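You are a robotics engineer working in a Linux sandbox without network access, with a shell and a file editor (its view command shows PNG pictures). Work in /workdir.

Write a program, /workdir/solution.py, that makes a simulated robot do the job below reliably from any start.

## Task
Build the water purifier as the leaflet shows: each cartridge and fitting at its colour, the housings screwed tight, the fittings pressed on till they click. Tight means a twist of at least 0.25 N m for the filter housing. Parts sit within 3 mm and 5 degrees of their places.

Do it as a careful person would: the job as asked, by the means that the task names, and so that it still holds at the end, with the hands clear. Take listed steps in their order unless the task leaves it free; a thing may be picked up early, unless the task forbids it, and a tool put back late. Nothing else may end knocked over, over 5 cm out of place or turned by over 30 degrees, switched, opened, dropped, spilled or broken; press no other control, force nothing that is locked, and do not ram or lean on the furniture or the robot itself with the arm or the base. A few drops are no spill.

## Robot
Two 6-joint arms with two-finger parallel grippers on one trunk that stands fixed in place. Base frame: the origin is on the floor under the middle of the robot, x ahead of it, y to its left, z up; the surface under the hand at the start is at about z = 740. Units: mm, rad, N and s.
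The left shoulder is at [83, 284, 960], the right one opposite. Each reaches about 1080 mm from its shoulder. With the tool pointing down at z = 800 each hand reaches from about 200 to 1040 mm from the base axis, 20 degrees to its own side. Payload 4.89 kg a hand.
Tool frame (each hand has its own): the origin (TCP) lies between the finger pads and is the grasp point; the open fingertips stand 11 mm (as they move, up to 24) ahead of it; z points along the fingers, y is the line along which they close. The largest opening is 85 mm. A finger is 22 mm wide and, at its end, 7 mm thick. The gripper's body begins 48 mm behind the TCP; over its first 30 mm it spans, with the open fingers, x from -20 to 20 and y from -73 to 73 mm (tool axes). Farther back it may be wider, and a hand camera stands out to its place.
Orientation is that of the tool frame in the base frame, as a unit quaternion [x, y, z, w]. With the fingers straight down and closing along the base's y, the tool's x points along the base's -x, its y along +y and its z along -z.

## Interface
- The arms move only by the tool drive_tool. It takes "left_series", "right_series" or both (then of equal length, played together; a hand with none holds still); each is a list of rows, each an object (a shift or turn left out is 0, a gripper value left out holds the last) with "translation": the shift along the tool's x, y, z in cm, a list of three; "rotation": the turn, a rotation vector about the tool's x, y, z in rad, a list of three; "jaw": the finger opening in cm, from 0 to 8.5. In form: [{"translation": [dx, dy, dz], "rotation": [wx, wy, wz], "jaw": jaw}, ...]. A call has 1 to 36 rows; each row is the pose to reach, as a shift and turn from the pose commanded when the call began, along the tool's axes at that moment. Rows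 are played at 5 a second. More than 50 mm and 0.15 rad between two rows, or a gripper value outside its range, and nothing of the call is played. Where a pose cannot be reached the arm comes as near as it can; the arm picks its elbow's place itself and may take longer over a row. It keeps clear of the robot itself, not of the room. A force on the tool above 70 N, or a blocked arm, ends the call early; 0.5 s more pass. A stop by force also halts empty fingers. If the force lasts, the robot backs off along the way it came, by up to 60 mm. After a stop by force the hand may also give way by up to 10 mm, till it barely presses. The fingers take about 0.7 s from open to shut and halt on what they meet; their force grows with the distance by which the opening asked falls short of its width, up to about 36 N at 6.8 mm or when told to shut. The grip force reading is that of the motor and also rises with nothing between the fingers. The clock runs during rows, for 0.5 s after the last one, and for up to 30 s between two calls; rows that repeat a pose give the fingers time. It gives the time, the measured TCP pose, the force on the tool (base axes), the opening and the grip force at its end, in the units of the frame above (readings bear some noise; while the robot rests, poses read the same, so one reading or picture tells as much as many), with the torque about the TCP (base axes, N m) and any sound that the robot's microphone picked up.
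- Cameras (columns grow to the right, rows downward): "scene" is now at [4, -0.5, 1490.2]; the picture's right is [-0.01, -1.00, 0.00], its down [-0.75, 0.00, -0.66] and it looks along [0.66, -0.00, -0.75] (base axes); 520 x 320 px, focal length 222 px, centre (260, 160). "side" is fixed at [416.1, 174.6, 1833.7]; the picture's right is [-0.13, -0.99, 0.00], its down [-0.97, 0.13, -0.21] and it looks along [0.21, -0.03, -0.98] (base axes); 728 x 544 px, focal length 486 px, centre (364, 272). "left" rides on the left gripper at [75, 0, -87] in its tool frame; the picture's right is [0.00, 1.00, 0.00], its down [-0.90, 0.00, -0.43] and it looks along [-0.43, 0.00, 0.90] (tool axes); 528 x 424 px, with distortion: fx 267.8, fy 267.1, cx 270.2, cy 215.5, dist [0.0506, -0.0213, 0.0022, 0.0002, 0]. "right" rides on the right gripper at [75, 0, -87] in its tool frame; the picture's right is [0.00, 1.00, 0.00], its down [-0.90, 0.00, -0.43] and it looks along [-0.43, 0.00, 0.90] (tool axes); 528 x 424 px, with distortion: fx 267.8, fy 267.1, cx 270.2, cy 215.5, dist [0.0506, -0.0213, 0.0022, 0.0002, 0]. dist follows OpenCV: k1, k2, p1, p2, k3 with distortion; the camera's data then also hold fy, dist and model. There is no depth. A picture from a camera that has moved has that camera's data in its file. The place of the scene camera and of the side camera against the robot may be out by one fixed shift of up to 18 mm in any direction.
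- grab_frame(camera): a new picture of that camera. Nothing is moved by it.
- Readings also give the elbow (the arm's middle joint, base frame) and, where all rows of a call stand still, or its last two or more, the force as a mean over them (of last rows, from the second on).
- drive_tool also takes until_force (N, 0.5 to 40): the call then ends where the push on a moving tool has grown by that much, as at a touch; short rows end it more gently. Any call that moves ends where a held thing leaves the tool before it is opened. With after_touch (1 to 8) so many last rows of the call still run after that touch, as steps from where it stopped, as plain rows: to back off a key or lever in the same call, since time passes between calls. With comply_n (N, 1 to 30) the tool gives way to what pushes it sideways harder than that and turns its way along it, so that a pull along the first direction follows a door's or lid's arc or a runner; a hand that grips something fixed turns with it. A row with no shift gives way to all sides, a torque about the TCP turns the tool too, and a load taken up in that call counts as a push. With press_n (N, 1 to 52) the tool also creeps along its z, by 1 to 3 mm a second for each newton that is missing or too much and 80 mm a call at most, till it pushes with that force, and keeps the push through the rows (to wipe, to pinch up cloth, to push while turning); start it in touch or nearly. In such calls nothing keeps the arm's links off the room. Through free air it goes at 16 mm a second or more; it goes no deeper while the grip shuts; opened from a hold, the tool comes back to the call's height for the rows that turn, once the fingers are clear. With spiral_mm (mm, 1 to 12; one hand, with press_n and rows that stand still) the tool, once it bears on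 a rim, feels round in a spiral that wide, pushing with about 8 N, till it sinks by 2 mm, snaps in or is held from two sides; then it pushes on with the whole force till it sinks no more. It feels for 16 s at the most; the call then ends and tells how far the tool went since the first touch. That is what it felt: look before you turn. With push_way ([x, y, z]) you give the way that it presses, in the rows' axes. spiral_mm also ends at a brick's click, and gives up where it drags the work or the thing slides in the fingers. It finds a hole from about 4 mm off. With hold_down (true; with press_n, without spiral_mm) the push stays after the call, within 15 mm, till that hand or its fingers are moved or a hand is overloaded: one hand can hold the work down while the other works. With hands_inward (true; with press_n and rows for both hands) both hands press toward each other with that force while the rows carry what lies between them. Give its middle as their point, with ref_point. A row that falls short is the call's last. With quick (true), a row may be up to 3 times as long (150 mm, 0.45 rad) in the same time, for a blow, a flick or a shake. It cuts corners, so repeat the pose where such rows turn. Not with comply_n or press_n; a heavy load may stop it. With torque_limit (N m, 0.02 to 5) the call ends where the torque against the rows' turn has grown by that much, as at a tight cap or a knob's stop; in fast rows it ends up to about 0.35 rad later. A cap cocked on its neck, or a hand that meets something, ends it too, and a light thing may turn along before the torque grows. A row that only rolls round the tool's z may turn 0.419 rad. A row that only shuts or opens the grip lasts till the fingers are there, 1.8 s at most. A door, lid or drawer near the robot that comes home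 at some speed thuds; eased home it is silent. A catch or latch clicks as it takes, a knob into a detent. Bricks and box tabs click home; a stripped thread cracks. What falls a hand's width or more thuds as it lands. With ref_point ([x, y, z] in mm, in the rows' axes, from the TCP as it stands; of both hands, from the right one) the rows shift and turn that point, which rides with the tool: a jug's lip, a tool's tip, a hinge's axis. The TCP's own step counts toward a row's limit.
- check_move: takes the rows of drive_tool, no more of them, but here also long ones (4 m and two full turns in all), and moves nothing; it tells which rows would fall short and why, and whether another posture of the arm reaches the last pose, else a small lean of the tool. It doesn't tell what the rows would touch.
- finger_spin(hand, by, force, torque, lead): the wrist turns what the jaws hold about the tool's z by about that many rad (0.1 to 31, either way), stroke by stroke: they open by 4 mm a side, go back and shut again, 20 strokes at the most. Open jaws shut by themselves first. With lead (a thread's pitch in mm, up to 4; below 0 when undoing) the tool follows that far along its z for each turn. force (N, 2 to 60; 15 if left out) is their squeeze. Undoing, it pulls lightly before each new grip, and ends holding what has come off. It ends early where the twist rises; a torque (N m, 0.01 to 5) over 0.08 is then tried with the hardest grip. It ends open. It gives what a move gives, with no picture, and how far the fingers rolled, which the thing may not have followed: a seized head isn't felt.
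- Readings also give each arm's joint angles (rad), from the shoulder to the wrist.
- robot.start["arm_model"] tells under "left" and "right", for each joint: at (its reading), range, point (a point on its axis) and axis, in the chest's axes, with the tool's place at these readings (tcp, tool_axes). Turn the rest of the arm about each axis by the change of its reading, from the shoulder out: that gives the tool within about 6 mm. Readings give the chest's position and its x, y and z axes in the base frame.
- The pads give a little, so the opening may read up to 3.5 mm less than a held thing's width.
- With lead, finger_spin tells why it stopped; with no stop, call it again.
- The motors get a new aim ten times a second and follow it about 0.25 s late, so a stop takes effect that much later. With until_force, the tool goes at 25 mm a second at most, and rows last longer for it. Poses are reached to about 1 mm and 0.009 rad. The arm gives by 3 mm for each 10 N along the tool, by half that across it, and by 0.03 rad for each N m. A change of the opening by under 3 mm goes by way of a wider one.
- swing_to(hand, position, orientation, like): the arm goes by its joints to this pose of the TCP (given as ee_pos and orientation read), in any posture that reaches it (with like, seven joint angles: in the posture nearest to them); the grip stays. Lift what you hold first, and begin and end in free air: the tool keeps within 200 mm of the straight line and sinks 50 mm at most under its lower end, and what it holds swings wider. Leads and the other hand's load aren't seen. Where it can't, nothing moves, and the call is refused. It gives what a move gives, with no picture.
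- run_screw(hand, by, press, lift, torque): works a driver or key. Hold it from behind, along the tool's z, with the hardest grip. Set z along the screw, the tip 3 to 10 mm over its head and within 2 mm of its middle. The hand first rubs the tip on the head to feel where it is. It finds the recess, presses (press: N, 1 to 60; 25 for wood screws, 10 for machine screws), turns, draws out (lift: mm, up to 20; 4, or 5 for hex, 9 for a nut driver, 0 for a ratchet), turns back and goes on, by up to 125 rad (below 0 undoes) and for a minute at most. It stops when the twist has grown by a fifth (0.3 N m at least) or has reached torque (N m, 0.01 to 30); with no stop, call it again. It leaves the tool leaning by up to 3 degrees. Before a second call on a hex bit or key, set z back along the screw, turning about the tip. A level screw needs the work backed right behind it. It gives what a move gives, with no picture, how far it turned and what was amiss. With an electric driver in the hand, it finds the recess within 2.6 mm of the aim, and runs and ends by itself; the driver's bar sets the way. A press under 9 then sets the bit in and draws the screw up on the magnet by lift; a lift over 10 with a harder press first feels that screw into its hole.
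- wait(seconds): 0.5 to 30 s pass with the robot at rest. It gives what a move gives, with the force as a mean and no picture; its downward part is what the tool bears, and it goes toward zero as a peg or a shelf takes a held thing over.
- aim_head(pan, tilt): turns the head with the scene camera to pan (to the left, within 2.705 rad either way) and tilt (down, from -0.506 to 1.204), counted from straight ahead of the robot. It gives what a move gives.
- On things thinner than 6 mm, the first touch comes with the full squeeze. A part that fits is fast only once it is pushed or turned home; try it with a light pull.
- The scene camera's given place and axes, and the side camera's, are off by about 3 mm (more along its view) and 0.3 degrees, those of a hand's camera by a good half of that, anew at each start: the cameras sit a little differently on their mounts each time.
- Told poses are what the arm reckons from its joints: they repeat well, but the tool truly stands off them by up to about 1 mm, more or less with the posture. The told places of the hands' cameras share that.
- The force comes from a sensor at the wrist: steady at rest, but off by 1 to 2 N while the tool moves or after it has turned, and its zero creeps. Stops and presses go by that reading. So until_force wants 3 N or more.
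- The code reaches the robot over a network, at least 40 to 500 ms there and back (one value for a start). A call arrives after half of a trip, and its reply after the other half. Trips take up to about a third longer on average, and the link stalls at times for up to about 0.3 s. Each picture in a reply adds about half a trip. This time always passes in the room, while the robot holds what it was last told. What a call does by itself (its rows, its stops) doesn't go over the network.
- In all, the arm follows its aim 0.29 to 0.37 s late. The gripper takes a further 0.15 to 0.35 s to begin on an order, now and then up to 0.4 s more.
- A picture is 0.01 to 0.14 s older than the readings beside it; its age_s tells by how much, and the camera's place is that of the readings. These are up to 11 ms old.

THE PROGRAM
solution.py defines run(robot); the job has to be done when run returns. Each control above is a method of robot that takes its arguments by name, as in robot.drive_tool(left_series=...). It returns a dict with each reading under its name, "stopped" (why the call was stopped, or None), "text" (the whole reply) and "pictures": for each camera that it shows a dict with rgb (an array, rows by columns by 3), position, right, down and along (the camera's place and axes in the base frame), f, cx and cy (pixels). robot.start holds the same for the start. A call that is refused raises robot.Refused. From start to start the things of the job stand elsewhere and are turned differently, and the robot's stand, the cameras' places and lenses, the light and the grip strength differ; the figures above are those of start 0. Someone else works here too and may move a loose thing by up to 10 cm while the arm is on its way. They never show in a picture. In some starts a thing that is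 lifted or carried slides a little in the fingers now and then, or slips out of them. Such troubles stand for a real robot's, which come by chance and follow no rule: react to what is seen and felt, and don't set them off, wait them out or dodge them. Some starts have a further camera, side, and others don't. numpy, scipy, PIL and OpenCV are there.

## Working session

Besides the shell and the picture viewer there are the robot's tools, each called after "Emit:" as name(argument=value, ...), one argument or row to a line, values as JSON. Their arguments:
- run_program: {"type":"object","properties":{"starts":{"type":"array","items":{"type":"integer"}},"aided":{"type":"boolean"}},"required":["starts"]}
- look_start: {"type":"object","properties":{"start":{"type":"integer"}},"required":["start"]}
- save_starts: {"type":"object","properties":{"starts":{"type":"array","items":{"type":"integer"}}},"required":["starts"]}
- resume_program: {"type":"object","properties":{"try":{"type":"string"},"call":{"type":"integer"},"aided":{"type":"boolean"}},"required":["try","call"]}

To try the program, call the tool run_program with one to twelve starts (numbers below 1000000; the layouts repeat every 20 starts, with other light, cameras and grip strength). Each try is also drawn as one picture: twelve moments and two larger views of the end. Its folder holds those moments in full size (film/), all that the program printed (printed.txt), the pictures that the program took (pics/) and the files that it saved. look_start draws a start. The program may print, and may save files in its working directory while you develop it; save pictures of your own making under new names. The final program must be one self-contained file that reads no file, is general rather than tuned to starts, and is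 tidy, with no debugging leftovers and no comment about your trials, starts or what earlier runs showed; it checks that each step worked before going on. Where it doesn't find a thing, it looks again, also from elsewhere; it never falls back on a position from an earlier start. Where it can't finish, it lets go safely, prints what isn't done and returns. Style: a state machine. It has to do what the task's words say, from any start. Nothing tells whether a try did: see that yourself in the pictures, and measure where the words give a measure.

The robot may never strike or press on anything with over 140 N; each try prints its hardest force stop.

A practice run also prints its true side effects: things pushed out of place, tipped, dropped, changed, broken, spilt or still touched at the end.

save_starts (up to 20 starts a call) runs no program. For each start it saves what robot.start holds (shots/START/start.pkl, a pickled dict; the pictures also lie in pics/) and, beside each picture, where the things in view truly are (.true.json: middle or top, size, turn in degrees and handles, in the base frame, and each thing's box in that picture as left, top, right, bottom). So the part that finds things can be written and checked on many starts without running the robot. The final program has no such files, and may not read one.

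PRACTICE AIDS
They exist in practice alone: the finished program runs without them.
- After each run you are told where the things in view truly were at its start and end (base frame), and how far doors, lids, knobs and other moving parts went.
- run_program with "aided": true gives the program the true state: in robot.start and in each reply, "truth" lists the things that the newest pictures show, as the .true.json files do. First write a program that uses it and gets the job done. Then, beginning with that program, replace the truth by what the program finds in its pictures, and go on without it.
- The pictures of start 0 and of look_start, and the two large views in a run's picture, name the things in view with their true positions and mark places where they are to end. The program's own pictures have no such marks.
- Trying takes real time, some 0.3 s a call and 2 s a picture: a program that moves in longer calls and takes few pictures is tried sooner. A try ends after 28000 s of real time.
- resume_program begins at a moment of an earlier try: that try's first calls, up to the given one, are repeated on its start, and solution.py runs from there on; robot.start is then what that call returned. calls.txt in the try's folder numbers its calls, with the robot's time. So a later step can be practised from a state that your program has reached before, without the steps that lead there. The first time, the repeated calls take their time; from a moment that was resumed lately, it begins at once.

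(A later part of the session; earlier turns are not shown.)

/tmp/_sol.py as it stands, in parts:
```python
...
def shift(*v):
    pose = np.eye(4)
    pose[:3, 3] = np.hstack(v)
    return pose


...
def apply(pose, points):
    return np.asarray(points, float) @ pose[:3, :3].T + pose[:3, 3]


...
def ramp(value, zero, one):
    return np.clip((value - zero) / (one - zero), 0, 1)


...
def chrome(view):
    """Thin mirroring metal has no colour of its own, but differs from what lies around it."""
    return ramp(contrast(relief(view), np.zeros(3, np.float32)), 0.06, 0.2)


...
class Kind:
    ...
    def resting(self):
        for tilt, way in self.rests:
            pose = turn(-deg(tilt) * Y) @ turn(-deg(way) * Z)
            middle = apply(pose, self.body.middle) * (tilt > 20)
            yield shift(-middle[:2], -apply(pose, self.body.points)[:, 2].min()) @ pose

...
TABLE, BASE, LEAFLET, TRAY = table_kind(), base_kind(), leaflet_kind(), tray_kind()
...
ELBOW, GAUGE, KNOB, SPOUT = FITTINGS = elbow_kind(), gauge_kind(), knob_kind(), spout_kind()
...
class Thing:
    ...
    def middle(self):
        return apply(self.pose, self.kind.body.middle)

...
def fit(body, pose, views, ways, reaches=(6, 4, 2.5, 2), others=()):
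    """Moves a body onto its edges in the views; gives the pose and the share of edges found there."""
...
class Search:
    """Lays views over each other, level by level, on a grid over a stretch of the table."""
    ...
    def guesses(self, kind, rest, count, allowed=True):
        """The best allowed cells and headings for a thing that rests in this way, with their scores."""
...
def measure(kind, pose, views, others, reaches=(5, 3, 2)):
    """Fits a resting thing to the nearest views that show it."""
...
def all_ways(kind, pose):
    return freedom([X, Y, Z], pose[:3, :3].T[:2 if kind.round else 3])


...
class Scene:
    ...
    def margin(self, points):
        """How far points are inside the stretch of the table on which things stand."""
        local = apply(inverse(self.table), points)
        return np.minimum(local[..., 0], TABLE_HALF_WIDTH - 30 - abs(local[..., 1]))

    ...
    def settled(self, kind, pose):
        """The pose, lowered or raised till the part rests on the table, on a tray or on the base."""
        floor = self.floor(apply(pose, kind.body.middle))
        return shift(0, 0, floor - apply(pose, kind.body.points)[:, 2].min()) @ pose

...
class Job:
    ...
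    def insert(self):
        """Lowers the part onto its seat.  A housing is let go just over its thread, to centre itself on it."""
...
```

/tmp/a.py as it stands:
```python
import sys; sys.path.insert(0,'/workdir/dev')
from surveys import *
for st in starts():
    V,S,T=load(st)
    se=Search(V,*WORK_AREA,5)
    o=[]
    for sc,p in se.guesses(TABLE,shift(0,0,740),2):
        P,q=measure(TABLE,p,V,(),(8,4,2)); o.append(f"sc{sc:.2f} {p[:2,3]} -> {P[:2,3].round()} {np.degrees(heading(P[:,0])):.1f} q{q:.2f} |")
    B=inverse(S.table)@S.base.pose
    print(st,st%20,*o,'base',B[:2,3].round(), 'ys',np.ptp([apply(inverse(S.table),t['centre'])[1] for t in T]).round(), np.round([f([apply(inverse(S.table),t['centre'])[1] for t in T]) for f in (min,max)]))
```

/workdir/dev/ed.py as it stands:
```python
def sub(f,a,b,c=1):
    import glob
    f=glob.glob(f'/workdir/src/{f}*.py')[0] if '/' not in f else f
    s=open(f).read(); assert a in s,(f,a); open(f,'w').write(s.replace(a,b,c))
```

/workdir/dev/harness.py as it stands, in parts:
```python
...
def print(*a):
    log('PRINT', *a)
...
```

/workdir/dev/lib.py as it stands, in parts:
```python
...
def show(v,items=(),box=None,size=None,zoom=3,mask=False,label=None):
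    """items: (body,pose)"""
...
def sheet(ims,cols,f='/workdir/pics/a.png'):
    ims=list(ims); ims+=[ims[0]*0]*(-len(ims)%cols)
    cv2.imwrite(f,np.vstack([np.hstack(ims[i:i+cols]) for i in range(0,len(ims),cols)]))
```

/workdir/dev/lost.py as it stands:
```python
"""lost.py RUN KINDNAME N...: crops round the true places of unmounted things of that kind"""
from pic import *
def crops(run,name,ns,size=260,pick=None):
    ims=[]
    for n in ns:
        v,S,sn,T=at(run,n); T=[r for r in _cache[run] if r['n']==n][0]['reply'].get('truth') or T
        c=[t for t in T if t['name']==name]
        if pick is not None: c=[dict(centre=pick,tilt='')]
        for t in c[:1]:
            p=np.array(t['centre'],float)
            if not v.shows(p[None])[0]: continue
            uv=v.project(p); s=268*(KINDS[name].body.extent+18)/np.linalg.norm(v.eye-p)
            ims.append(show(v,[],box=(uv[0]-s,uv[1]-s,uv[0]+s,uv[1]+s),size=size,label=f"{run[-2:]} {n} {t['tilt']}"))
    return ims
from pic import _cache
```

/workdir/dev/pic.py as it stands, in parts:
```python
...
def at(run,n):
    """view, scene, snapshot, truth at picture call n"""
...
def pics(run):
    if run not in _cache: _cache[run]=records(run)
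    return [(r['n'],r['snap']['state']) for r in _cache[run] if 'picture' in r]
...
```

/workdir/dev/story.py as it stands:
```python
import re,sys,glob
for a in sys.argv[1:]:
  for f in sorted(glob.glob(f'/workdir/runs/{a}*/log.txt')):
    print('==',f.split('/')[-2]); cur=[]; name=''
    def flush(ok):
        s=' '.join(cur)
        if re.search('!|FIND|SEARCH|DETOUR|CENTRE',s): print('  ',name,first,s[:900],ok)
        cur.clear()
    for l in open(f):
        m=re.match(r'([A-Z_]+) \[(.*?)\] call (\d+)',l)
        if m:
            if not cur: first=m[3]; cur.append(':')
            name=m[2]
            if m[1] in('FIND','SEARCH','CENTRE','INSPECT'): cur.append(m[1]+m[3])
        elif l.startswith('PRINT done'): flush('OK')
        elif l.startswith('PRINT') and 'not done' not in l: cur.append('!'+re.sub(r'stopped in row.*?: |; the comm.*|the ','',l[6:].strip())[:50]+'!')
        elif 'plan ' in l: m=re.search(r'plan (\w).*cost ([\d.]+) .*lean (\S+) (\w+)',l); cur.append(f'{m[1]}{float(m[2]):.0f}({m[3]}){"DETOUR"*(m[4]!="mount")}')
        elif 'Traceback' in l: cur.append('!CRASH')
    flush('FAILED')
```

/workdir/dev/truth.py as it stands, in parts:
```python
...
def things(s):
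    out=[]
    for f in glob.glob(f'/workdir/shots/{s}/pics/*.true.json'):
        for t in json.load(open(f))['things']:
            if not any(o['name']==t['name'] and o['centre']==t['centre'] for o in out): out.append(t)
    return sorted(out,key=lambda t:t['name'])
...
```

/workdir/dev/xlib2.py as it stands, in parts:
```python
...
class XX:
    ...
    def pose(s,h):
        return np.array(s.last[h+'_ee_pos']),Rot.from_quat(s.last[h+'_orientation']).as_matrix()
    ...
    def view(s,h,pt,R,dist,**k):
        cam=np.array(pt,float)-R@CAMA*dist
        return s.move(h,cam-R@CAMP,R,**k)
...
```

```bash
cd /workdir/dev; export OMP_NUM_THREADS=1; python - <<'E'
from ed import sub
sub('35','WORK_AREA = ((260, -850), (1150, 850))','WORK_AREA = ((260, -1000), (1150, 800))')
E
python /tmp/a.py | cut -c1-60,100-
```

```text
21 1 sc0.83 [420.  35.] -> [427.  32.] -0.2 q0.78 | sc0.14 [ | base [207.   8.] ys 1029.0 [-493.  536.]
22 2 sc0.81 [ 520. -165.] -> [ 519. -169.] 0.0 q0.93 | sc0.2| base [243. -32.] ys 847.0 [-404.  443.]
26 6 sc0.83 [ 525. -115.] -> [ 524. -118.] -0.6 q0.64 | sc0.9 | base [192. -13.] ys 1021.0 [-526.  494.]
27 7 sc0.81 [ 370. -115.] -> [ 377. -122.] 0.0 q0.91 | sc0.2 | base [210.   7.] ys 981.0 [-487.  493.]
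28 8 sc0.80 [ 520. -165.] -> [ 519. -169.] 0.1 q0.88 | sc0.2 | base [217. -48.] ys 1000.0 [-534.  466.]
31 11 sc0.82 [375.  30.] -> [378.  33.] -0.1 q0.89 | sc0.13 65 | base [222.  14.] ys 875.0 [-392.  482.]
33 13 sc0.79 [ 335. -115.] -> [ 328. -120.] 0.1 q0.93 | sc0. | base [236. -49.] ys 997.0 [-480.  517.]
34 14 sc0.80 [335.  25.] -> [329.  31.] 0.0 q0.90 | sc0.16 [ | base [222.  15.] ys 872.0 [-442.  430.]
38 18 sc0.79 [375. -20.] -> [378. -20.] -0.0 q0.96 | sc0.18  base [216.  28.] ys 954.0 [-429.  525.]
39 19 sc0.81 [525. -70.] -> [525. -67.] -0.7 q0.58 | sc0.24 base [309.   7.] ys 910.0 [-509.  401.]
43 3 sc0.82 [ 465. -120.] -> [ 471. -119.] -0.0 q0.92 | sc0. | base [264.  13.] ys 790.0 [-368.  422.]
44 4 sc0.78 [330.  40.] -> [327.  31.] -0.1 q0.90 | sc0.16 [ | base [212.  34.] ys 975.0 [-484.  491.]
45 5 sc0.80 [375. -15.] -> [378. -21.] 0.0 q0.93 | sc0.19 [3se [188. -24.] ys 795.0 [-394.  401.]
47 7 sc0.81 [ 370. -115.] -> [ 376. -120.] -0.1 q0.91 | sc0. | base [209.  11.] ys 981.0 [-485.  496.]
49 9 sc0.79 [470. -20.] -> [472. -19.] -0.1 q0.85 | sc0.19 [base [157.  14.] ys 1017.0 [-481.  536.]
50 10 sc0.79 [ 430. -165.] -> [ 425. -171.] 0.1 q0.84 | sc0.3 | base [205. -53.] ys 950.0 [-514.  436.]
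51 11 sc0.83 [375.  25.] -> [378.  31.] -0.1 q0.87 | sc0.13 66 | base [223.  19.] ys 875.0 [-387.  488.]
52 12 sc0.82 [520. -65.] -> [525. -69.] -0.6 q0.62 | sc0.26  base [263.   3.] ys 858.0 [-396.  462.]
55 15 sc0.80 [330. -75.] -> [328. -71.] 0.1 q0.83 | sc0.22 [ase [191.   5.] ys 1015.0 [-479.  536.]
56 16 sc0.81 [335. -15.] -> [328. -19.] -0.1 q0.82 | sc0.19 base [180.   7.] ys 1006.0 [-491.  515.]
57 17 sc0.74 [ 370. -165.] -> [ 377. -169.] -0.2 q0.89 | sc035 | base [258. -74.] ys 839.0 [-479.  360.]
60 0 sc0.82 [465.  25.] -> [471.  31.] -0.0 q0.84 | sc0.14 [6 | base [196.  14.] ys 771.0 [-370.  401.]
61 1 sc0.82 [425.  35.] -> [425.  30.] -0.2 q0.82 | sc0.14 [1 | base [207.   8.] ys 1029.0 [-494.  536.]
62 2 sc0.82 [ 520. -165.] -> [ 524. -167.] -0.6 q0.60 | sc0. | base [ 235. -317.] ys 849.0 [-689.  160.]
63 3 sc0.83 [ 465. -120.] -> [ 471. -120.] 0.0 q0.84 | sc0.2 | base [263.  10.] ys 789.0 [-370.  420.]
64 4 sc0.78 [335.  40.] -> [328.  31.] 0.0 q0.92 | sc0.14 [1 | base [215.  37.] ys 975.0 [-482.  493.]
65 5 sc0.79 [375. -20.] -> [378. -21.] -0.0 q0.92 | sc0.18 [ase [188. -22.] ys 793.0 [-391.  402.]
66 6 sc0.82 [ 520. -115.] -> [ 519. -121.] 0.1 q0.77 | sc0.1| base [198.  -6.] ys 1021.0 [-521.  500.]
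68 8 sc0.81 [ 525. -165.] -> [ 519. -170.] 0.1 q0.90 | sc0.2 | base [ 216. -232.] ys 1000.0 [-719.  281.]
69 9 sc0.80 [480. -15.] -> [478. -19.] -0.2 q0.85 | sc0.19 [base [151.  20.] ys 1016.0 [-473.  542.]
```

```bash
cd /workdir/dev; export OMP_NUM_THREADS=1; python story.py 020 | cut -c1-420; cat rec.py; python rec.py $(ls ../runs | grep "^01[89]\|^020") 2>&1 | cut -c1-200
```

```text
== 020_start61
   sealing ring 29 : l4(0/0) !carry: INJECTED slip! FIND39 l4(0/0) !grasp: fingers met something! FIND51 l4(0/0) OK
   sealing ring 70 : l4(10/0) !grasp: fingers met something! FIND77 l6(10/0) !grasp: fingers did not get sealing ring! FIND91 l4(0/0) OK
   sediment cartridge 111 : r0(0/0) !carry: INJECTED slip! FIND123 r0(0/0) OK
   filter housing 224 : l0(0/0) l0(0/0) CENTRE246 OK
   filter housing 274 : l0(0/0) l0(0/0) CENTRE294 OK
   filter housing 330 : l0(0/0) !carry: INJECTED slip! FIND340 l13(0/0)DETOUR l8(45/45) CENTRE377 OK
   tap knob 405 : l20(45/45)DETOUR !carry: INJECTED slip! FIND417 l6(41/30) OK
   spout 453 : l3(14/10) !carry: INJECTED slip! FIND465 SEARCH470 SEARCH483 l24(30/30)DETOUR FIND503 l18(5/5)DETOUR FIND511 l17(5/5)DETOUR FIND517 l17(5/5)DETOUR FIND525 l17(5/5)DETOUR FIND531 l18(5/5)DETOUR FIND539 l17(5/5)DETOUR FIND547 l18(5/5)DETOUR FIND553 l17(5/5)DETOUR FIND559 FAILED
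== 020_start62
   sealing ring 0 : r4(0/0) !carry: INJECTED slip! FIND24 r4(0/0) OK
   sediment cartridge 75 : SEARCH75 SEARCH93 SEARCH111 SEARCH129 SEARCH147 SEARCH165 FAILED
== 020_start63
   carbon cartridge 79 : r0(0/0) !carry: INJECTED slip! FIND89 INSPECT93 r0(0/0) OK
   top bung 161 : r6(0/0) !carry: INJECTED slip! FIND172 INSPECT176 SEARCH180 SEARCH198 SEARCH216 SEARCH234 SEARCH252 FAILED
== 020_start64
   sealing ring 30 : r4(0/0) !carry: INJECTED slip! FIND40 INSPECT44 l4(0/0) OK
   sealing ring 100 : r0(0/0) !carry: INJECTED slip! FIND110 INSPECT114 !a sealing ring has left its seat! SEARCH118 r6(0/0) !align: arm fell short of its aim! OK
   carbon cartridge 155 : INSPECT155 SEARCH159 l21(30/30)DETOUR l9(30/60) OK
   filter housing 273 : l0(0/0) !carry: held thing left tool! FIND283 l0(0/0) CENTRE306 OK
   filter housing 334 : l0(0/0) !carry: INJECTED slip! FIND344 l0(0/0) CENTRE367 OK
   filter housing 396 : l12(0/0)DETOUR l8(45/45) CENTRE429 OK
   pressure gauge 474 : r1(0/0) !carry: INJECTED slip! FIND486 r1(0/0) OK
   inlet elbow 525 : l2(0/0) !carry: INJECTED slip! FIND536 SEARCH540 SEARCH553 SEARCH567 SEARCH581 SEARCH595 FAILED
== 020_start65
   sealing ring 30 : r4(0/0) !carry: INJECTED slip! FIND40 INSPECT44 r4(0/0) OK
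   carbon cartridge 99 : r0(0/0) !carry: INJECTED slip! FIND109 INSPECT113 r0(0/0) OK
   filter housing 194 : r0(0/0) !carry: INJECTED slip! FIND205 SEARCH209 INSPECT222 l0(0/0) CENTRE247 OK
   pressure gauge 375 : r11(19/45)DETOUR !carry: INJECTED slip! FIND388 r24(45/45)DETOUR r13(45/45)DETOUR r1(0/0) r1(0/0) OK
   spout 439 : l2(4/0) !carry: INJECTED slip! FIND452 SEARCH456 INSPECT469 SEARCH474 SEARCH487 SEARCH501 SEARCH515 FAILED
== 020_start66
   carbon cartridge 78 : r0(0/0) !carry: INJECTED slip! FIND88 SEARCH92 INSPECT110 SEARCH114 SEARCH127 SEARCH146 SEARCH164 FAILED
== 020_start68
   sealing ring 0 : r4(0/0) !carry: INJECTED slip! FIND24 r4(0/0) OK
   sealing ring 60 : r4(0/0) FIND62 SEARCH66 SEARCH79 SEARCH93 SEARCH107 SEARCH121 FAILED
== 020_start69
   sediment cartridge 63 : r1(0/0) !carry: INJECTED slip! FIND75 r13(30/60) OK
   top bung 142 : l4(0/0) !carry: INJECTED slip! FIND152 l6(0/0) OK
   top bung 172 : l17(0/0)DETOUR r16(45/45)DETOUR r4(0/0) OK
   filter housing 301 : l0(0/0) !carry: INJECTED slip! FIND311 INSPECT315 l8(45/45) l10(45/45) FIND337 SEARCH341 INSPECT359 r0(0/0) FIND366 r1(9/0) CENTRE389 !screw: housing does not draw tight! INSPECT441 CENTRE449 !screw: housing does not draw tight! INSPECT501 CENTRE509 !screw: housing does not draw tight! FAILED
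import pickle,glob,sys,numpy as np
def records(run):
    f=open(glob.glob(f'/workdir/runs/{run}')[0]+'/rec.pkl','rb'); out=[]
    while True:
        try: out.append(pickle.load(f))
        except EOFError: return out
def changes(run,upto=9999):
    """things that moved while no hand was near"""
    prev=None
    for r in records(run):
        o=r['reply']; T=o.get('truth')
        if r['n']>upto: break
        if r['name']=='grab_frame' or not T or not prev or len(T)!=len(prev): prev=T; continue
        for a,b in zip(prev,T):
            d=np.linalg.norm(np.subtract(a['centre'],b['centre']))
            near=min(np.linalg.norm(np.subtract(o[h+'_ee_pos'],b['centre'])) for h in ('left','right'))
            if d>4 and near>60: print(r['n'],o['t'],a['name'],a['centre'],'->',b['centre'],'tilt',a['tilt'],b['tilt'],'L',o['left_ee_pos'],'R',o['right_ee_pos'],[l for l in o['text'].split('\n') if 'heard' in l],o['stopped'])
        prev=T
if __name__=='__main__':
    for a in sys.argv[1:]: print(a); changes(a)
018_start21
018_start26
018_start27
018_start28
018_start31
31 73.5 filter housing [589.0, 382.0, 801.0] -> [638.0, 379.0, 802.0] tilt 0 0 L [380.4, 328.6, 1250.8] R [521.1, 317.5, 919.9] [] None
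018_start33
018_start34
018_start38
019_start43
47 98.3 filter housing [670.0, 147.0, 801.0] -> [736.0, 131.0, 801.0] tilt 0 0 L [379.8, 327.2, 1252.0] R [541.3, 288.6, 920.9] [] None
019_start44
144 261.9 top bung [560.0, 462.0, 754.0] -> [587.0, 405.0, 755.0] tilt 0 55 L [559.9, 462.1, 810.6] R [378.1, -499.1, 1251.6] [] None
146 266.2 top bung [591.0, 397.0, 755.0] -> [596.0, 385.0, 754.0] tilt 38 56 L [607.1, 380.4, 1020.0] R [378.2, -499.1, 1251.6] [] None
019_start45
160 287.5 filter housing [659.0, 193.0, 801.0] -> [689.0, 240.0, 802.0] tilt 0 0 L [378.2, 330.2, 1249.0] R [659.1, 193.0, 901.4] [] None
019_start47
252 573.2 filter housing [855.0, 138.0, 797.0] -> [909.0, 147.0, 797.0] tilt 0 0 L [854.4, 136.7, 897.0] R [379.4, -500.3, 1249.4] [] None
019_start49
019_start50
019_start51
019_start52
39 81.8 sealing ring [625.0, 151.0, 788.0] -> [734.0, 30.0, 773.0] tilt 0 0 L [378.7, 333.7, 1248.5] R [756.8, 8.0, 868.6] [] stopped in row 10 (right hand): the held thing left the tool; the commande
206 383.8 top bung [629.0, 3.0, 750.0] -> [594.0, -51.0, 750.0] tilt 0 0 L [379.8, 330.1, 1248.9] R [629.0, 2.5, 806.7] [] None
208 386.6 top bung [582.0, -69.0, 750.0] -> [577.0, -76.0, 750.0] tilt 0 0 L [379.8, 330.2, 1248.9] R [674.4, 73.1, 1020.3] [] None
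019_start55
019_start56
019_start57
203 410.8 filter housing [582.0, 179.0, 802.0] -> [586.0, 182.0, 801.0] tilt 0 0 L [380.3, 329.7, 1249.7] R [582.8, 177.9, 886.0] [] stopped in row 4 (right hand): the held thing left the tool; the co
019_start60
020_start61
38 79.1 sealing ring [533.0, 430.0, 788.0] -> [578.0, 290.0, 750.0] tilt 0 9 L [597.3, 233.1, 866.3] R [380.0, -499.4, 1250.6] [] INJECTED slip
87 155.4 top bung [737.0, 211.0, 754.0] -> [740.0, 196.0, 754.0] tilt 0 0 L [581.1, 293.3, 769.5] R [379.8, -499.4, 1250.7] [] None
87 155.4 filter housing [696.0, 393.0, 801.0] -> [693.0, 377.0, 801.0] tilt 0 0 L [581.1, 293.3, 769.5] R [379.8, -499.4, 1250.7] [] None
87 155.4 filter housing [752.0, 287.0, 801.0] -> [753.0, 273.0, 801.0] tilt 0 0 L [581.1, 293.3, 769.5] R [379.8, -499.4, 1250.7] [] None
122 219.5 sediment cartridge [707.0, -461.0, 817.0] -> [697.0, -244.0, 789.0] tilt 0 0 L [380.4, 329.4, 1250.6] R [689.6, -148.6, 948.6] [] INJECTED slip
339 647.9 filter housing [867.0, 474.0, 832.0] -> [922.0, 500.0, 769.0] tilt 0 90 L [815.7, 352.2, 1031.3] R [381.8, -500.5, 1250.0] [] INJECTED slip
415 822.9 tap knob [487.0, -54.0, 788.0] -> [488.0, 22.0, 754.0] tilt 180 90 L [502.0, 37.3, 813.5] R [381.8, -500.5, 1250.0] [] INJECTED slip
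020_start62
23 59.9 sealing ring [632.0, 140.0, 789.0] -> [632.0, 139.0, 754.0] tilt 0 0 L [380.1, 330.5, 1249.6] R [660.1, 104.4, 895.8] [] INJECTED slip
020_start63
88 186.8 carbon cartridge [786.0, -349.0, 824.0] -> [786.0, -340.0, 789.0] tilt 0 0 L [379.7, 329.1, 1250.2] R [775.9, -227.2, 920.2] [] INJECTED slip
171 350.1 top bung [511.0, 229.0, 785.0] -> [728.0, -77.0, 784.0] tilt 1 90 L [381.0, 329.9, 1250.9] R [749.3, -149.3, 934.2] [] INJECTED slip
020_start64
39 89.1 sealing ring [433.0, 340.0, 789.0] -> [543.0, 179.0, 749.0] tilt 0 166 L [379.9, 329.3, 1249.4] R [551.0, 93.6, 895.6] [] INJECTED slip
109 221.8 carbon cartridge [561.0, -139.0, 824.0] -> [519.0, 64.0, 791.0] tilt 0 90 L [380.3, 330.1, 1250.5] R [549.5, 94.4, 978.2] [] INJECTED slip
146 305.1 carbon cartridge [519.0, 64.0, 791.0] -> [510.0, 56.0, 791.0] tilt 90 90 L [379.2, 329.8, 1249.9] R [545.9, 90.4, 893.5] [] None
282 584.6 filter housing [525.0, 297.0, 837.0] -> [520.0, 298.0, 801.0] tilt 0 0 L [494.1, 196.6, 1002.0] R [381.7, -497.7, 1251.8] ['heard: thud'] stopped in row 8 (left hand): the held thing left th
343 728.9 filter housing [754.0, 404.0, 833.0] -> [814.0, 430.0, 769.0] tilt 0 90 L [686.3, 300.9, 948.4] R [380.8, -499.0, 1251.4] [] INJECTED slip
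485 1061.4 pressure gauge [396.0, -453.0, 790.0] -> [467.0, -104.0, 758.0] tilt 0 0 L [379.8, 328.8, 1251.1] R [478.6, -42.5, 930.4] [] INJECTED slip
535 1170.4 inlet elbow [402.0, -267.0, 795.0] -> [440.0, -108.0, 753.0] tilt 0 90 L [416.3, -75.8, 901.3] R [380.5, -500.3, 1249.4] [] INJECTED slip
020_start65
39 84.3 sealing ring [483.0, 290.0, 789.0] -> [538.0, 88.0, 752.0] tilt 1 22 L [379.2, 329.9, 1248.9] R [566.4, -14.3, 838.1] [] INJECTED slip
108 204.9 carbon cartridge [568.0, -231.0, 824.0] -> [568.0, -78.0, 817.0] tilt 0 0 L [380.3, 331.3, 1248.8] R [566.1, -14.8, 978.1] [] INJECTED slip
204 364.4 filter housing [659.0, 193.0, 836.0] -> [617.0, 115.0, 776.0] tilt 0 82 L [380.3, 331.3, 1248.8] R [506.8, 14.5, 1017.1] [] INJECTED slip
330 649.6 membrane cartridge [652.0, -11.0, 831.0] -> [649.0, -14.0, 829.0] tilt 6 0 L [655.4, -9.1, 890.5] R [379.3, -500.3, 1250.4] [] None
386 776.9 pressure gauge [760.0, -413.0, 790.0] -> [834.0, -297.0, 755.0] tilt 66 180 L [379.3, 328.8, 1250.6] R [769.1, -345.4, 814.8] [] INJECTED slip
020_start66
87 178.1 carbon cartridge [807.0, -328.0, 824.0] -> [792.0, -230.0, 777.0] tilt 0 63 L [381.8, 328.7, 1251.5] R [747.2, -175.1, 940.1] [] INJECTED slip
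020_start68
23 60.7 sealing ring [632.0, 140.0, 787.0] -> [645.0, 33.0, 756.0] tilt 0 21 L [380.0, 329.8, 1250.3] R [654.3, -35.6, 836.7] [] INJECTED slip
53 115.7 sealing ring [647.0, 27.0, 773.0] -> [659.0, -5.0, 753.0] tilt 77 157 L [380.1, 329.7, 1250.3] R [745.5, -148.0, 837.7] [] None
020_start69
74 156.4 sediment cartridge [934.0, -499.0, 820.0] -> [863.0, -479.0, 759.0] tilt 0 90 L [380.9, 328.3, 1250.8] R [934.0, -499.5, 948.5] [] INJECTED slip
151 304.6 top bung [866.0, 353.0, 786.0] -> [689.0, 157.0, 756.0] tilt 1 90 L [697.9, 84.4, 929.1] R [381.4, -501.6, 1248.0] [] INJECTED slip
310 679.2 filter housing [721.0, 276.0, 836.0] -> [550.0, 139.0, 779.0] tilt 0 88 L [587.1, 49.7, 1004.1] R [380.6, -500.4, 1249.9] [] INJECTED slip
378 815.6 top bung [538.0, -23.0, 884.0] -> [544.0, -22.0, 883.0] tilt 75 72 L [378.7, 330.0, 1249.6] R [540.6, -25.6, 1023.7] [] None
```

```bash
cd /workdir/dev; export OMP_NUM_THREADS=1; cat > /tmp/a.py <<'E'
import sys; sys.path.insert(0,'/workdir/dev')
from lost import *
ims=[]
for run,n0 in (('020_start68',62),('020_start66',88),('020_start63',172),('020_start64',536),('020_start61',465),('020_start65',452)):
    ns=[n for n,s in pics(run) if n>n0 and s=='find'][:2]
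    for n in ns:
        v,S,sn,T=at(run,n); ims.append(show(v,[],zoom=0.95,label=f'{run} {n}'))
sheet(ims,4)
E
python /tmp/a.py
```

```text
(no output)
```

View /workdir/pics/a.png

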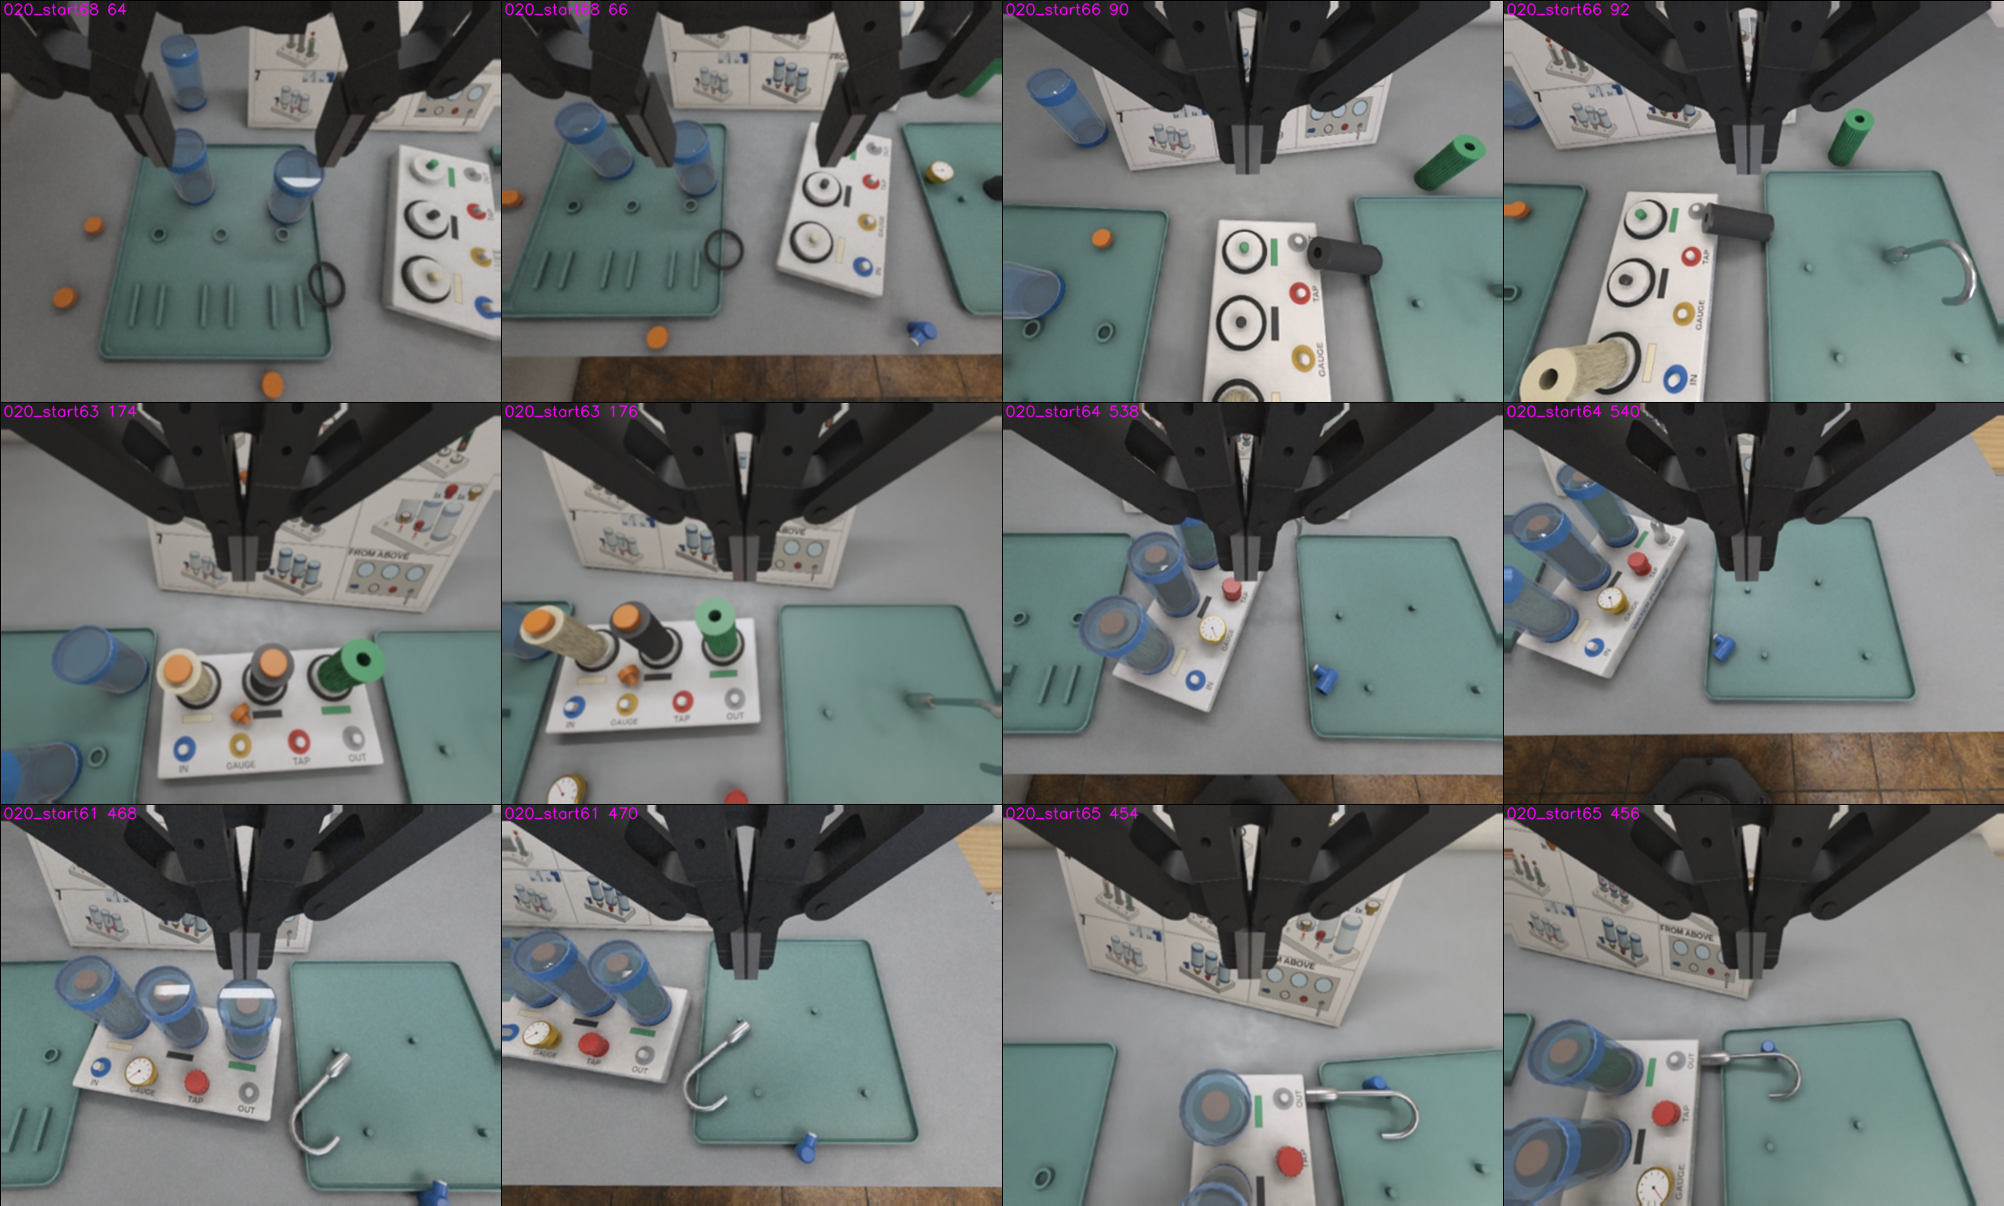

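```bash
cd /workdir/dev; export OMP_NUM_THREADS=1; cat > finds.py <<'E'
"""all FIND episodes of recorded runs"""
from pic import *
def episodes(run):
    P=pics(run); out=[]
    for (a,s),(b,t) in zip(P,P[1:]):
        if s==t=='find' and b-a<=3 and not(out and out[-1][1]==a): out.append((a,b))
    return out
def episode(run,a,b):
    v1,S,sn,T=at(run,a); v2,_,_,T=at(run,b); th=S.things[sn['target']]
    return [v1,v2],S,th,T
def err(T,kind,pose):
    c=[t for t in T or () if t['name']==kind.name]; m=apply(pose,kind.body.middle); tl=np.degrees(np.arccos(pose[2,2].clip(-1,1)))
    if not c: return f'{m.round()} t{tl:.0f}'
    t=min(c,key=lambda t:np.linalg.norm(t['centre']-m)); return f"{m.round()} e{np.linalg.norm(t['centre']-m):.0f} t{tl:.0f}/{t['tilt']}"
E
cat > /tmp/a.py <<'E'
import sys; sys.path.insert(0,'/workdir/dev')
from finds import *
for run,n0 in (('020_start68',62),('020_start66',88),('020_start65',205),('020_start61',465),('020_start65',452)):
    a,b=[e for e in episodes(run) if e[0]>n0][0]
    V,S,th,T=episode(run,a,b); k=th.kind; S.things.remove(th); print(run,a,k.name)
    se=Search(V,th.middle[:2]-220,th.middle[:2]+220,3,[t for t in S.things if t.kind is not TRAY])
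    for i,rest in enumerate(k.resting()):
        if k is SPOUT and i==0: continue
        for sc,p in se.guesses(k,shift(0,0,747)@rest,3,S.margin(se.points)>0):
            t0=time.time()
            P,q=measure(k,S.settled(k,p),V,S.things)
            F,f=fit(k.body,p,V,all_ways(k,p),(9,9,6,4,2.5,2),S.things)
            print(f'  rest{i} sc{sc:.2f} q{q:.2f} {err(T,k,P)} | free {f:.2f} {err(T,k,F)} {time.time()-t0:.1f}s')
E
python /tmp/a.py
```

```text
020_start68 64 sealing ring
  rest0 sc0.93 q0.56 [661.  -3. 742.] e12 t0/157 | free 0.90 [660.  -5. 752.] e1 t23/157 0.4s
  rest0 sc0.26 q0.14 [544. 227. 742.] e259 t0/157 | free 0.15 [547. 224. 741.] e256 t22/157 0.4s
  rest0 sc0.26 q0.18 [544.  60. 742.] e133 t0/157 | free 0.21 [547.  58. 743.] e129 t24/157 0.2s
020_start66 90 carbon cartridge
  rest0 sc0.54 q0.08 [ 787. -224.  785.] e11 t0/63 | free 0.37 [ 788. -220.  799.] e24 t20/63 0.2s
  rest0 sc0.46 q0.11 [ 792. -258.  785.] e29 t0/63 | free 0.21 [ 788. -258.  788.] e30 t11/63 0.2s
  rest0 sc0.32 q0.07 [ 760. -248.  785.] e38 t0/63 | free 0.15 [ 772. -250.  788.] e31 t7/63 0.2s
  rest1 sc0.63 q0.27 [ 796. -243.  760.] e22 t90/63 | free 0.89 [ 792. -231.  779.] e3 t117/63 0.2s
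  rest1 sc0.28 q0.12 [ 812. -190.  792.] e47 t90/63 | free 0.44 [ 803. -186.  770.] e46 t104/63 0.2s
  rest1 sc0.24 q0.03 [ 755. -195.  760.] e54 t90/63 | free 0.10 [ 756. -195.  769.] e51 t91/63 0.2s
020_start65 207 filter housing
  rest0 sc0.58 q0.02 [617. 122. 798.] e23 t0/82 | free 0.07 [620. 113. 796.] e21 t16/82 0.4s
  rest0 sc0.49 q0.08 [591.  87. 798.] e44 t0/82 | free 0.16 [591.  87. 818.] e57 t12/82 0.3s
  rest0 sc0.44 q0.05 [632. 164. 802.] e57 t0/82 | free 0.07 [626. 166. 812.] e63 t4/82 0.3s
  rest1 sc0.82 q0.30 [620. 110. 769.] e9 t90/82 | free 0.52 [620. 113. 771.] e7 t106/82 0.3s
  rest1 sc0.44 q0.07 [629. 190. 773.] e76 t90/82 | free 0.18 [628. 198. 775.] e84 t103/82 0.3s
  rest1 sc0.29 q0.08 [607.  32. 769.] e83 t90/82 | free 0.08 [609.  32. 773.] e83 t83/82 0.2s
020_start61 468 spout
  rest1 sc0.36 q0.24 [ 758. -246.  751.] t90 | free 0.19 [ 755. -241.  749.] t91 0.4s
  rest1 sc0.36 q0.20 [537.  67. 747.] t90 | free 0.20 [543.  70. 751.] t90 0.3s
  rest1 sc0.36 q0.25 [ 534. -134.  751.] t90 | free 0.30 [ 540. -134.  742.] t59 0.3s
  rest2 sc0.38 q0.24 [565. -93. 747.] t90 | free 0.24 [565. -91. 754.] t89 0.3s
  rest2 sc0.37 q0.29 [582.  70. 779.] t90 | free 0.41 [590.  66. 753.] t94 0.3s
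  rest2 sc0.37 q0.45 [ 726. -140.  751.] t90 | free 0.32 [ 732. -143.  743.] t77 0.3s
020_start65 454 spout
  rest1 sc0.36 q0.29 [ 685. -181.  751.] t90 | free 0.43 [ 689. -181.  761.] t76 0.3s
  rest1 sc0.36 q0.41 [ 633. -150.  747.] t90 | free 0.35 [ 633. -147.  767.] t89 0.3s
  rest1 sc0.33 q0.31 [ 688. -250.  751.] t90 | free 0.23 [ 700. -262.  747.] t100 0.3s
  rest2 sc0.40 q0.19 [ 639. -161.  751.] t90 | free 0.25 [ 640. -166.  754.] t95 0.4s
  rest2 sc0.37 q0.09 [ 740. -192.  747.] t90 | free 0.28 [ 739. -184.  754.] t89 0.3s
  rest2 sc0.33 q0.05 [ 744. -279.  747.] t90 | free 0.23 [ 743. -271.  749.] t92 0.3s
```

```bash
cd /workdir/dev; export OMP_NUM_THREADS=1; cat > /tmp/a.py <<'E'
import sys; sys.path.insert(0,'/workdir/dev')
from finds import *
ims=[]
for run,n0 in (('020_start61',465),('020_start65',452)):
    a,b=[e for e in episodes(run) if e[0]>n0][0]
    V,S,th,T=episode(run,a,b); k=th.kind; S.things.remove(th); print(run,a,k.name,th.middle)
    for v in V:
        ims.append(cv2.cvtColor((chrome(v)*255).astype(np.uint8)[::-1,::-1],cv2.COLOR_GRAY2BGR))
    for VV in (V,V[:1],V[1:]):
      se=Search(VV,th.middle[:2]-320,th.middle[:2]+320,3,[t for t in S.things if t.kind is not TRAY])
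      for i,rest in enumerate(k.resting()):
        if k is SPOUT and i==0: continue
        for sc,p in se.guesses(k,shift(0,0,747)@rest,1,S.margin(se.points)>0):
            t0=time.time()
            P,q=measure(k,S.settled(k,p),V,S.things)
            F,f=fit(k.body,p,V,all_ways(k,p),(9,9,6,4,2.5,2),S.things)
            print(f'  {len(VV)} rest{i} sc{sc:.2f} q{q:.2f} {err(T,k,P)} | free {f:.2f} {err(T,k,F)} {time.time()-t0:.1f}s')
sheet(ims,2)
E
python /tmp/a.py
```

```text
020_start61 468 spout [ 569.86 -115.76  805.18]
  2 rest1 sc0.59 q0.30 [ 727. -366.  751.] t90 | free 0.28 [ 727. -372.  749.] t85 0.3s
  2 rest2 sc0.59 q0.32 [ 758. -337.  751.] t90 | free 0.29 [ 755. -339.  748.] t94 0.2s
  1 rest1 sc0.54 q0.30 [ 726. -366.  751.] t90 | free 0.38 [ 726. -355.  770.] t102 0.2s
  1 rest2 sc0.57 q0.32 [ 758. -337.  751.] t90 | free 0.29 [ 755. -339.  748.] t94 0.3s
  1 rest1 sc0.52 q0.30 [ 727. -366.  751.] t90 | free 0.28 [ 727. -372.  749.] t85 0.2s
  1 rest2 sc0.47 q0.32 [ 758. -337.  751.] t90 | free 0.29 [ 755. -339.  748.] t94 0.2s
020_start65 454 spout [ 665.09 -110.59  837.69]
  2 rest1 sc0.44 q0.26 [ 671. -388.  751.] t90 | free 0.22 [ 670. -391.  751.] t96 0.2s
  2 rest2 sc0.47 q0.33 [ 696. -357.  751.] t90 | free 0.33 [ 697. -360.  750.] t84 0.2s
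  1 rest1 sc0.43 q0.31 [679. 167. 751.] t90 | free 0.33 [677. 178. 746.] t90 0.3s
  1 rest2 sc0.45 q0.43 [ 647. -186.  751.] t90 | free 0.59 [ 646. -182.  755.] t80 0.3s
  1 rest1 sc0.44 q0.26 [ 671. -388.  751.] t90 | free 0.22 [ 670. -391.  751.] t96 0.2s
  1 rest2 sc0.42 q0.33 [ 696. -357.  751.] t90 | free 0.33 [ 697. -360.  750.] t84 0.2s
```

View /workdir/pics/a.png

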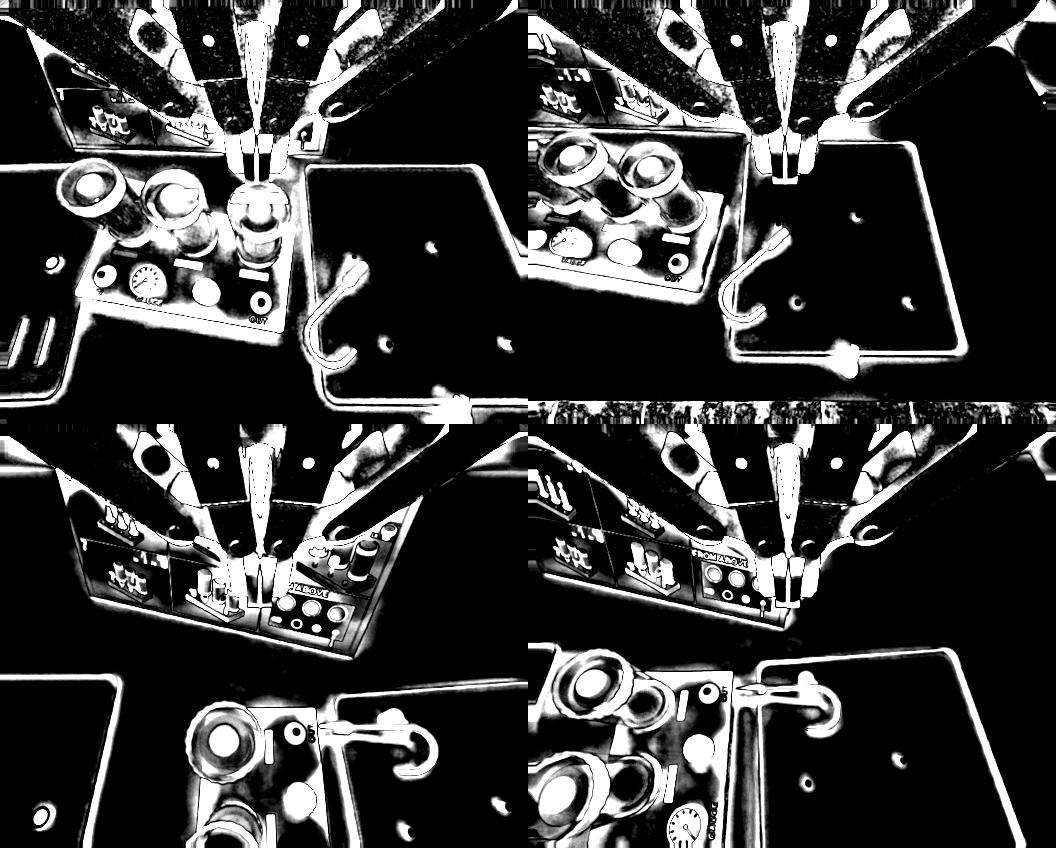

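```bash
cd /workdir/dev; export OMP_NUM_THREADS=1; cat > /tmp/a.py <<'E'
import sys; sys.path.insert(0,'/workdir/dev')
from finds import *
def glint(view):
    return ramp(cv2.morphologyEx(view.rgb.min(-1), cv2.MORPH_TOPHAT, np.ones((9, 9), np.uint8)), 0.08, 0.25)
ims=[]
for run,n0 in (('020_start61',465),('020_start65',452),('020_start66',88)):
    a,b=[e for e in episodes(run) if e[0]>n0][0]
    V,S,th,T=episode(run,a,b); k=th.kind; S.things.remove(th); print(run,a,k.name,th.middle)
    for v in V:
        ims.append(cv2.cvtColor((glint(v)*255).astype(np.uint8)[::-1,::-1],cv2.COLOR_GRAY2BGR))
sheet(ims,3)
E
python /tmp/a.py
```

```text
020_start61 468 spout [ 569.86 -115.76  805.18]
020_start65 454 spout [ 665.09 -110.59  837.69]
020_start66 90 carbon cartridge [ 747.17 -174.95  817.38]
```

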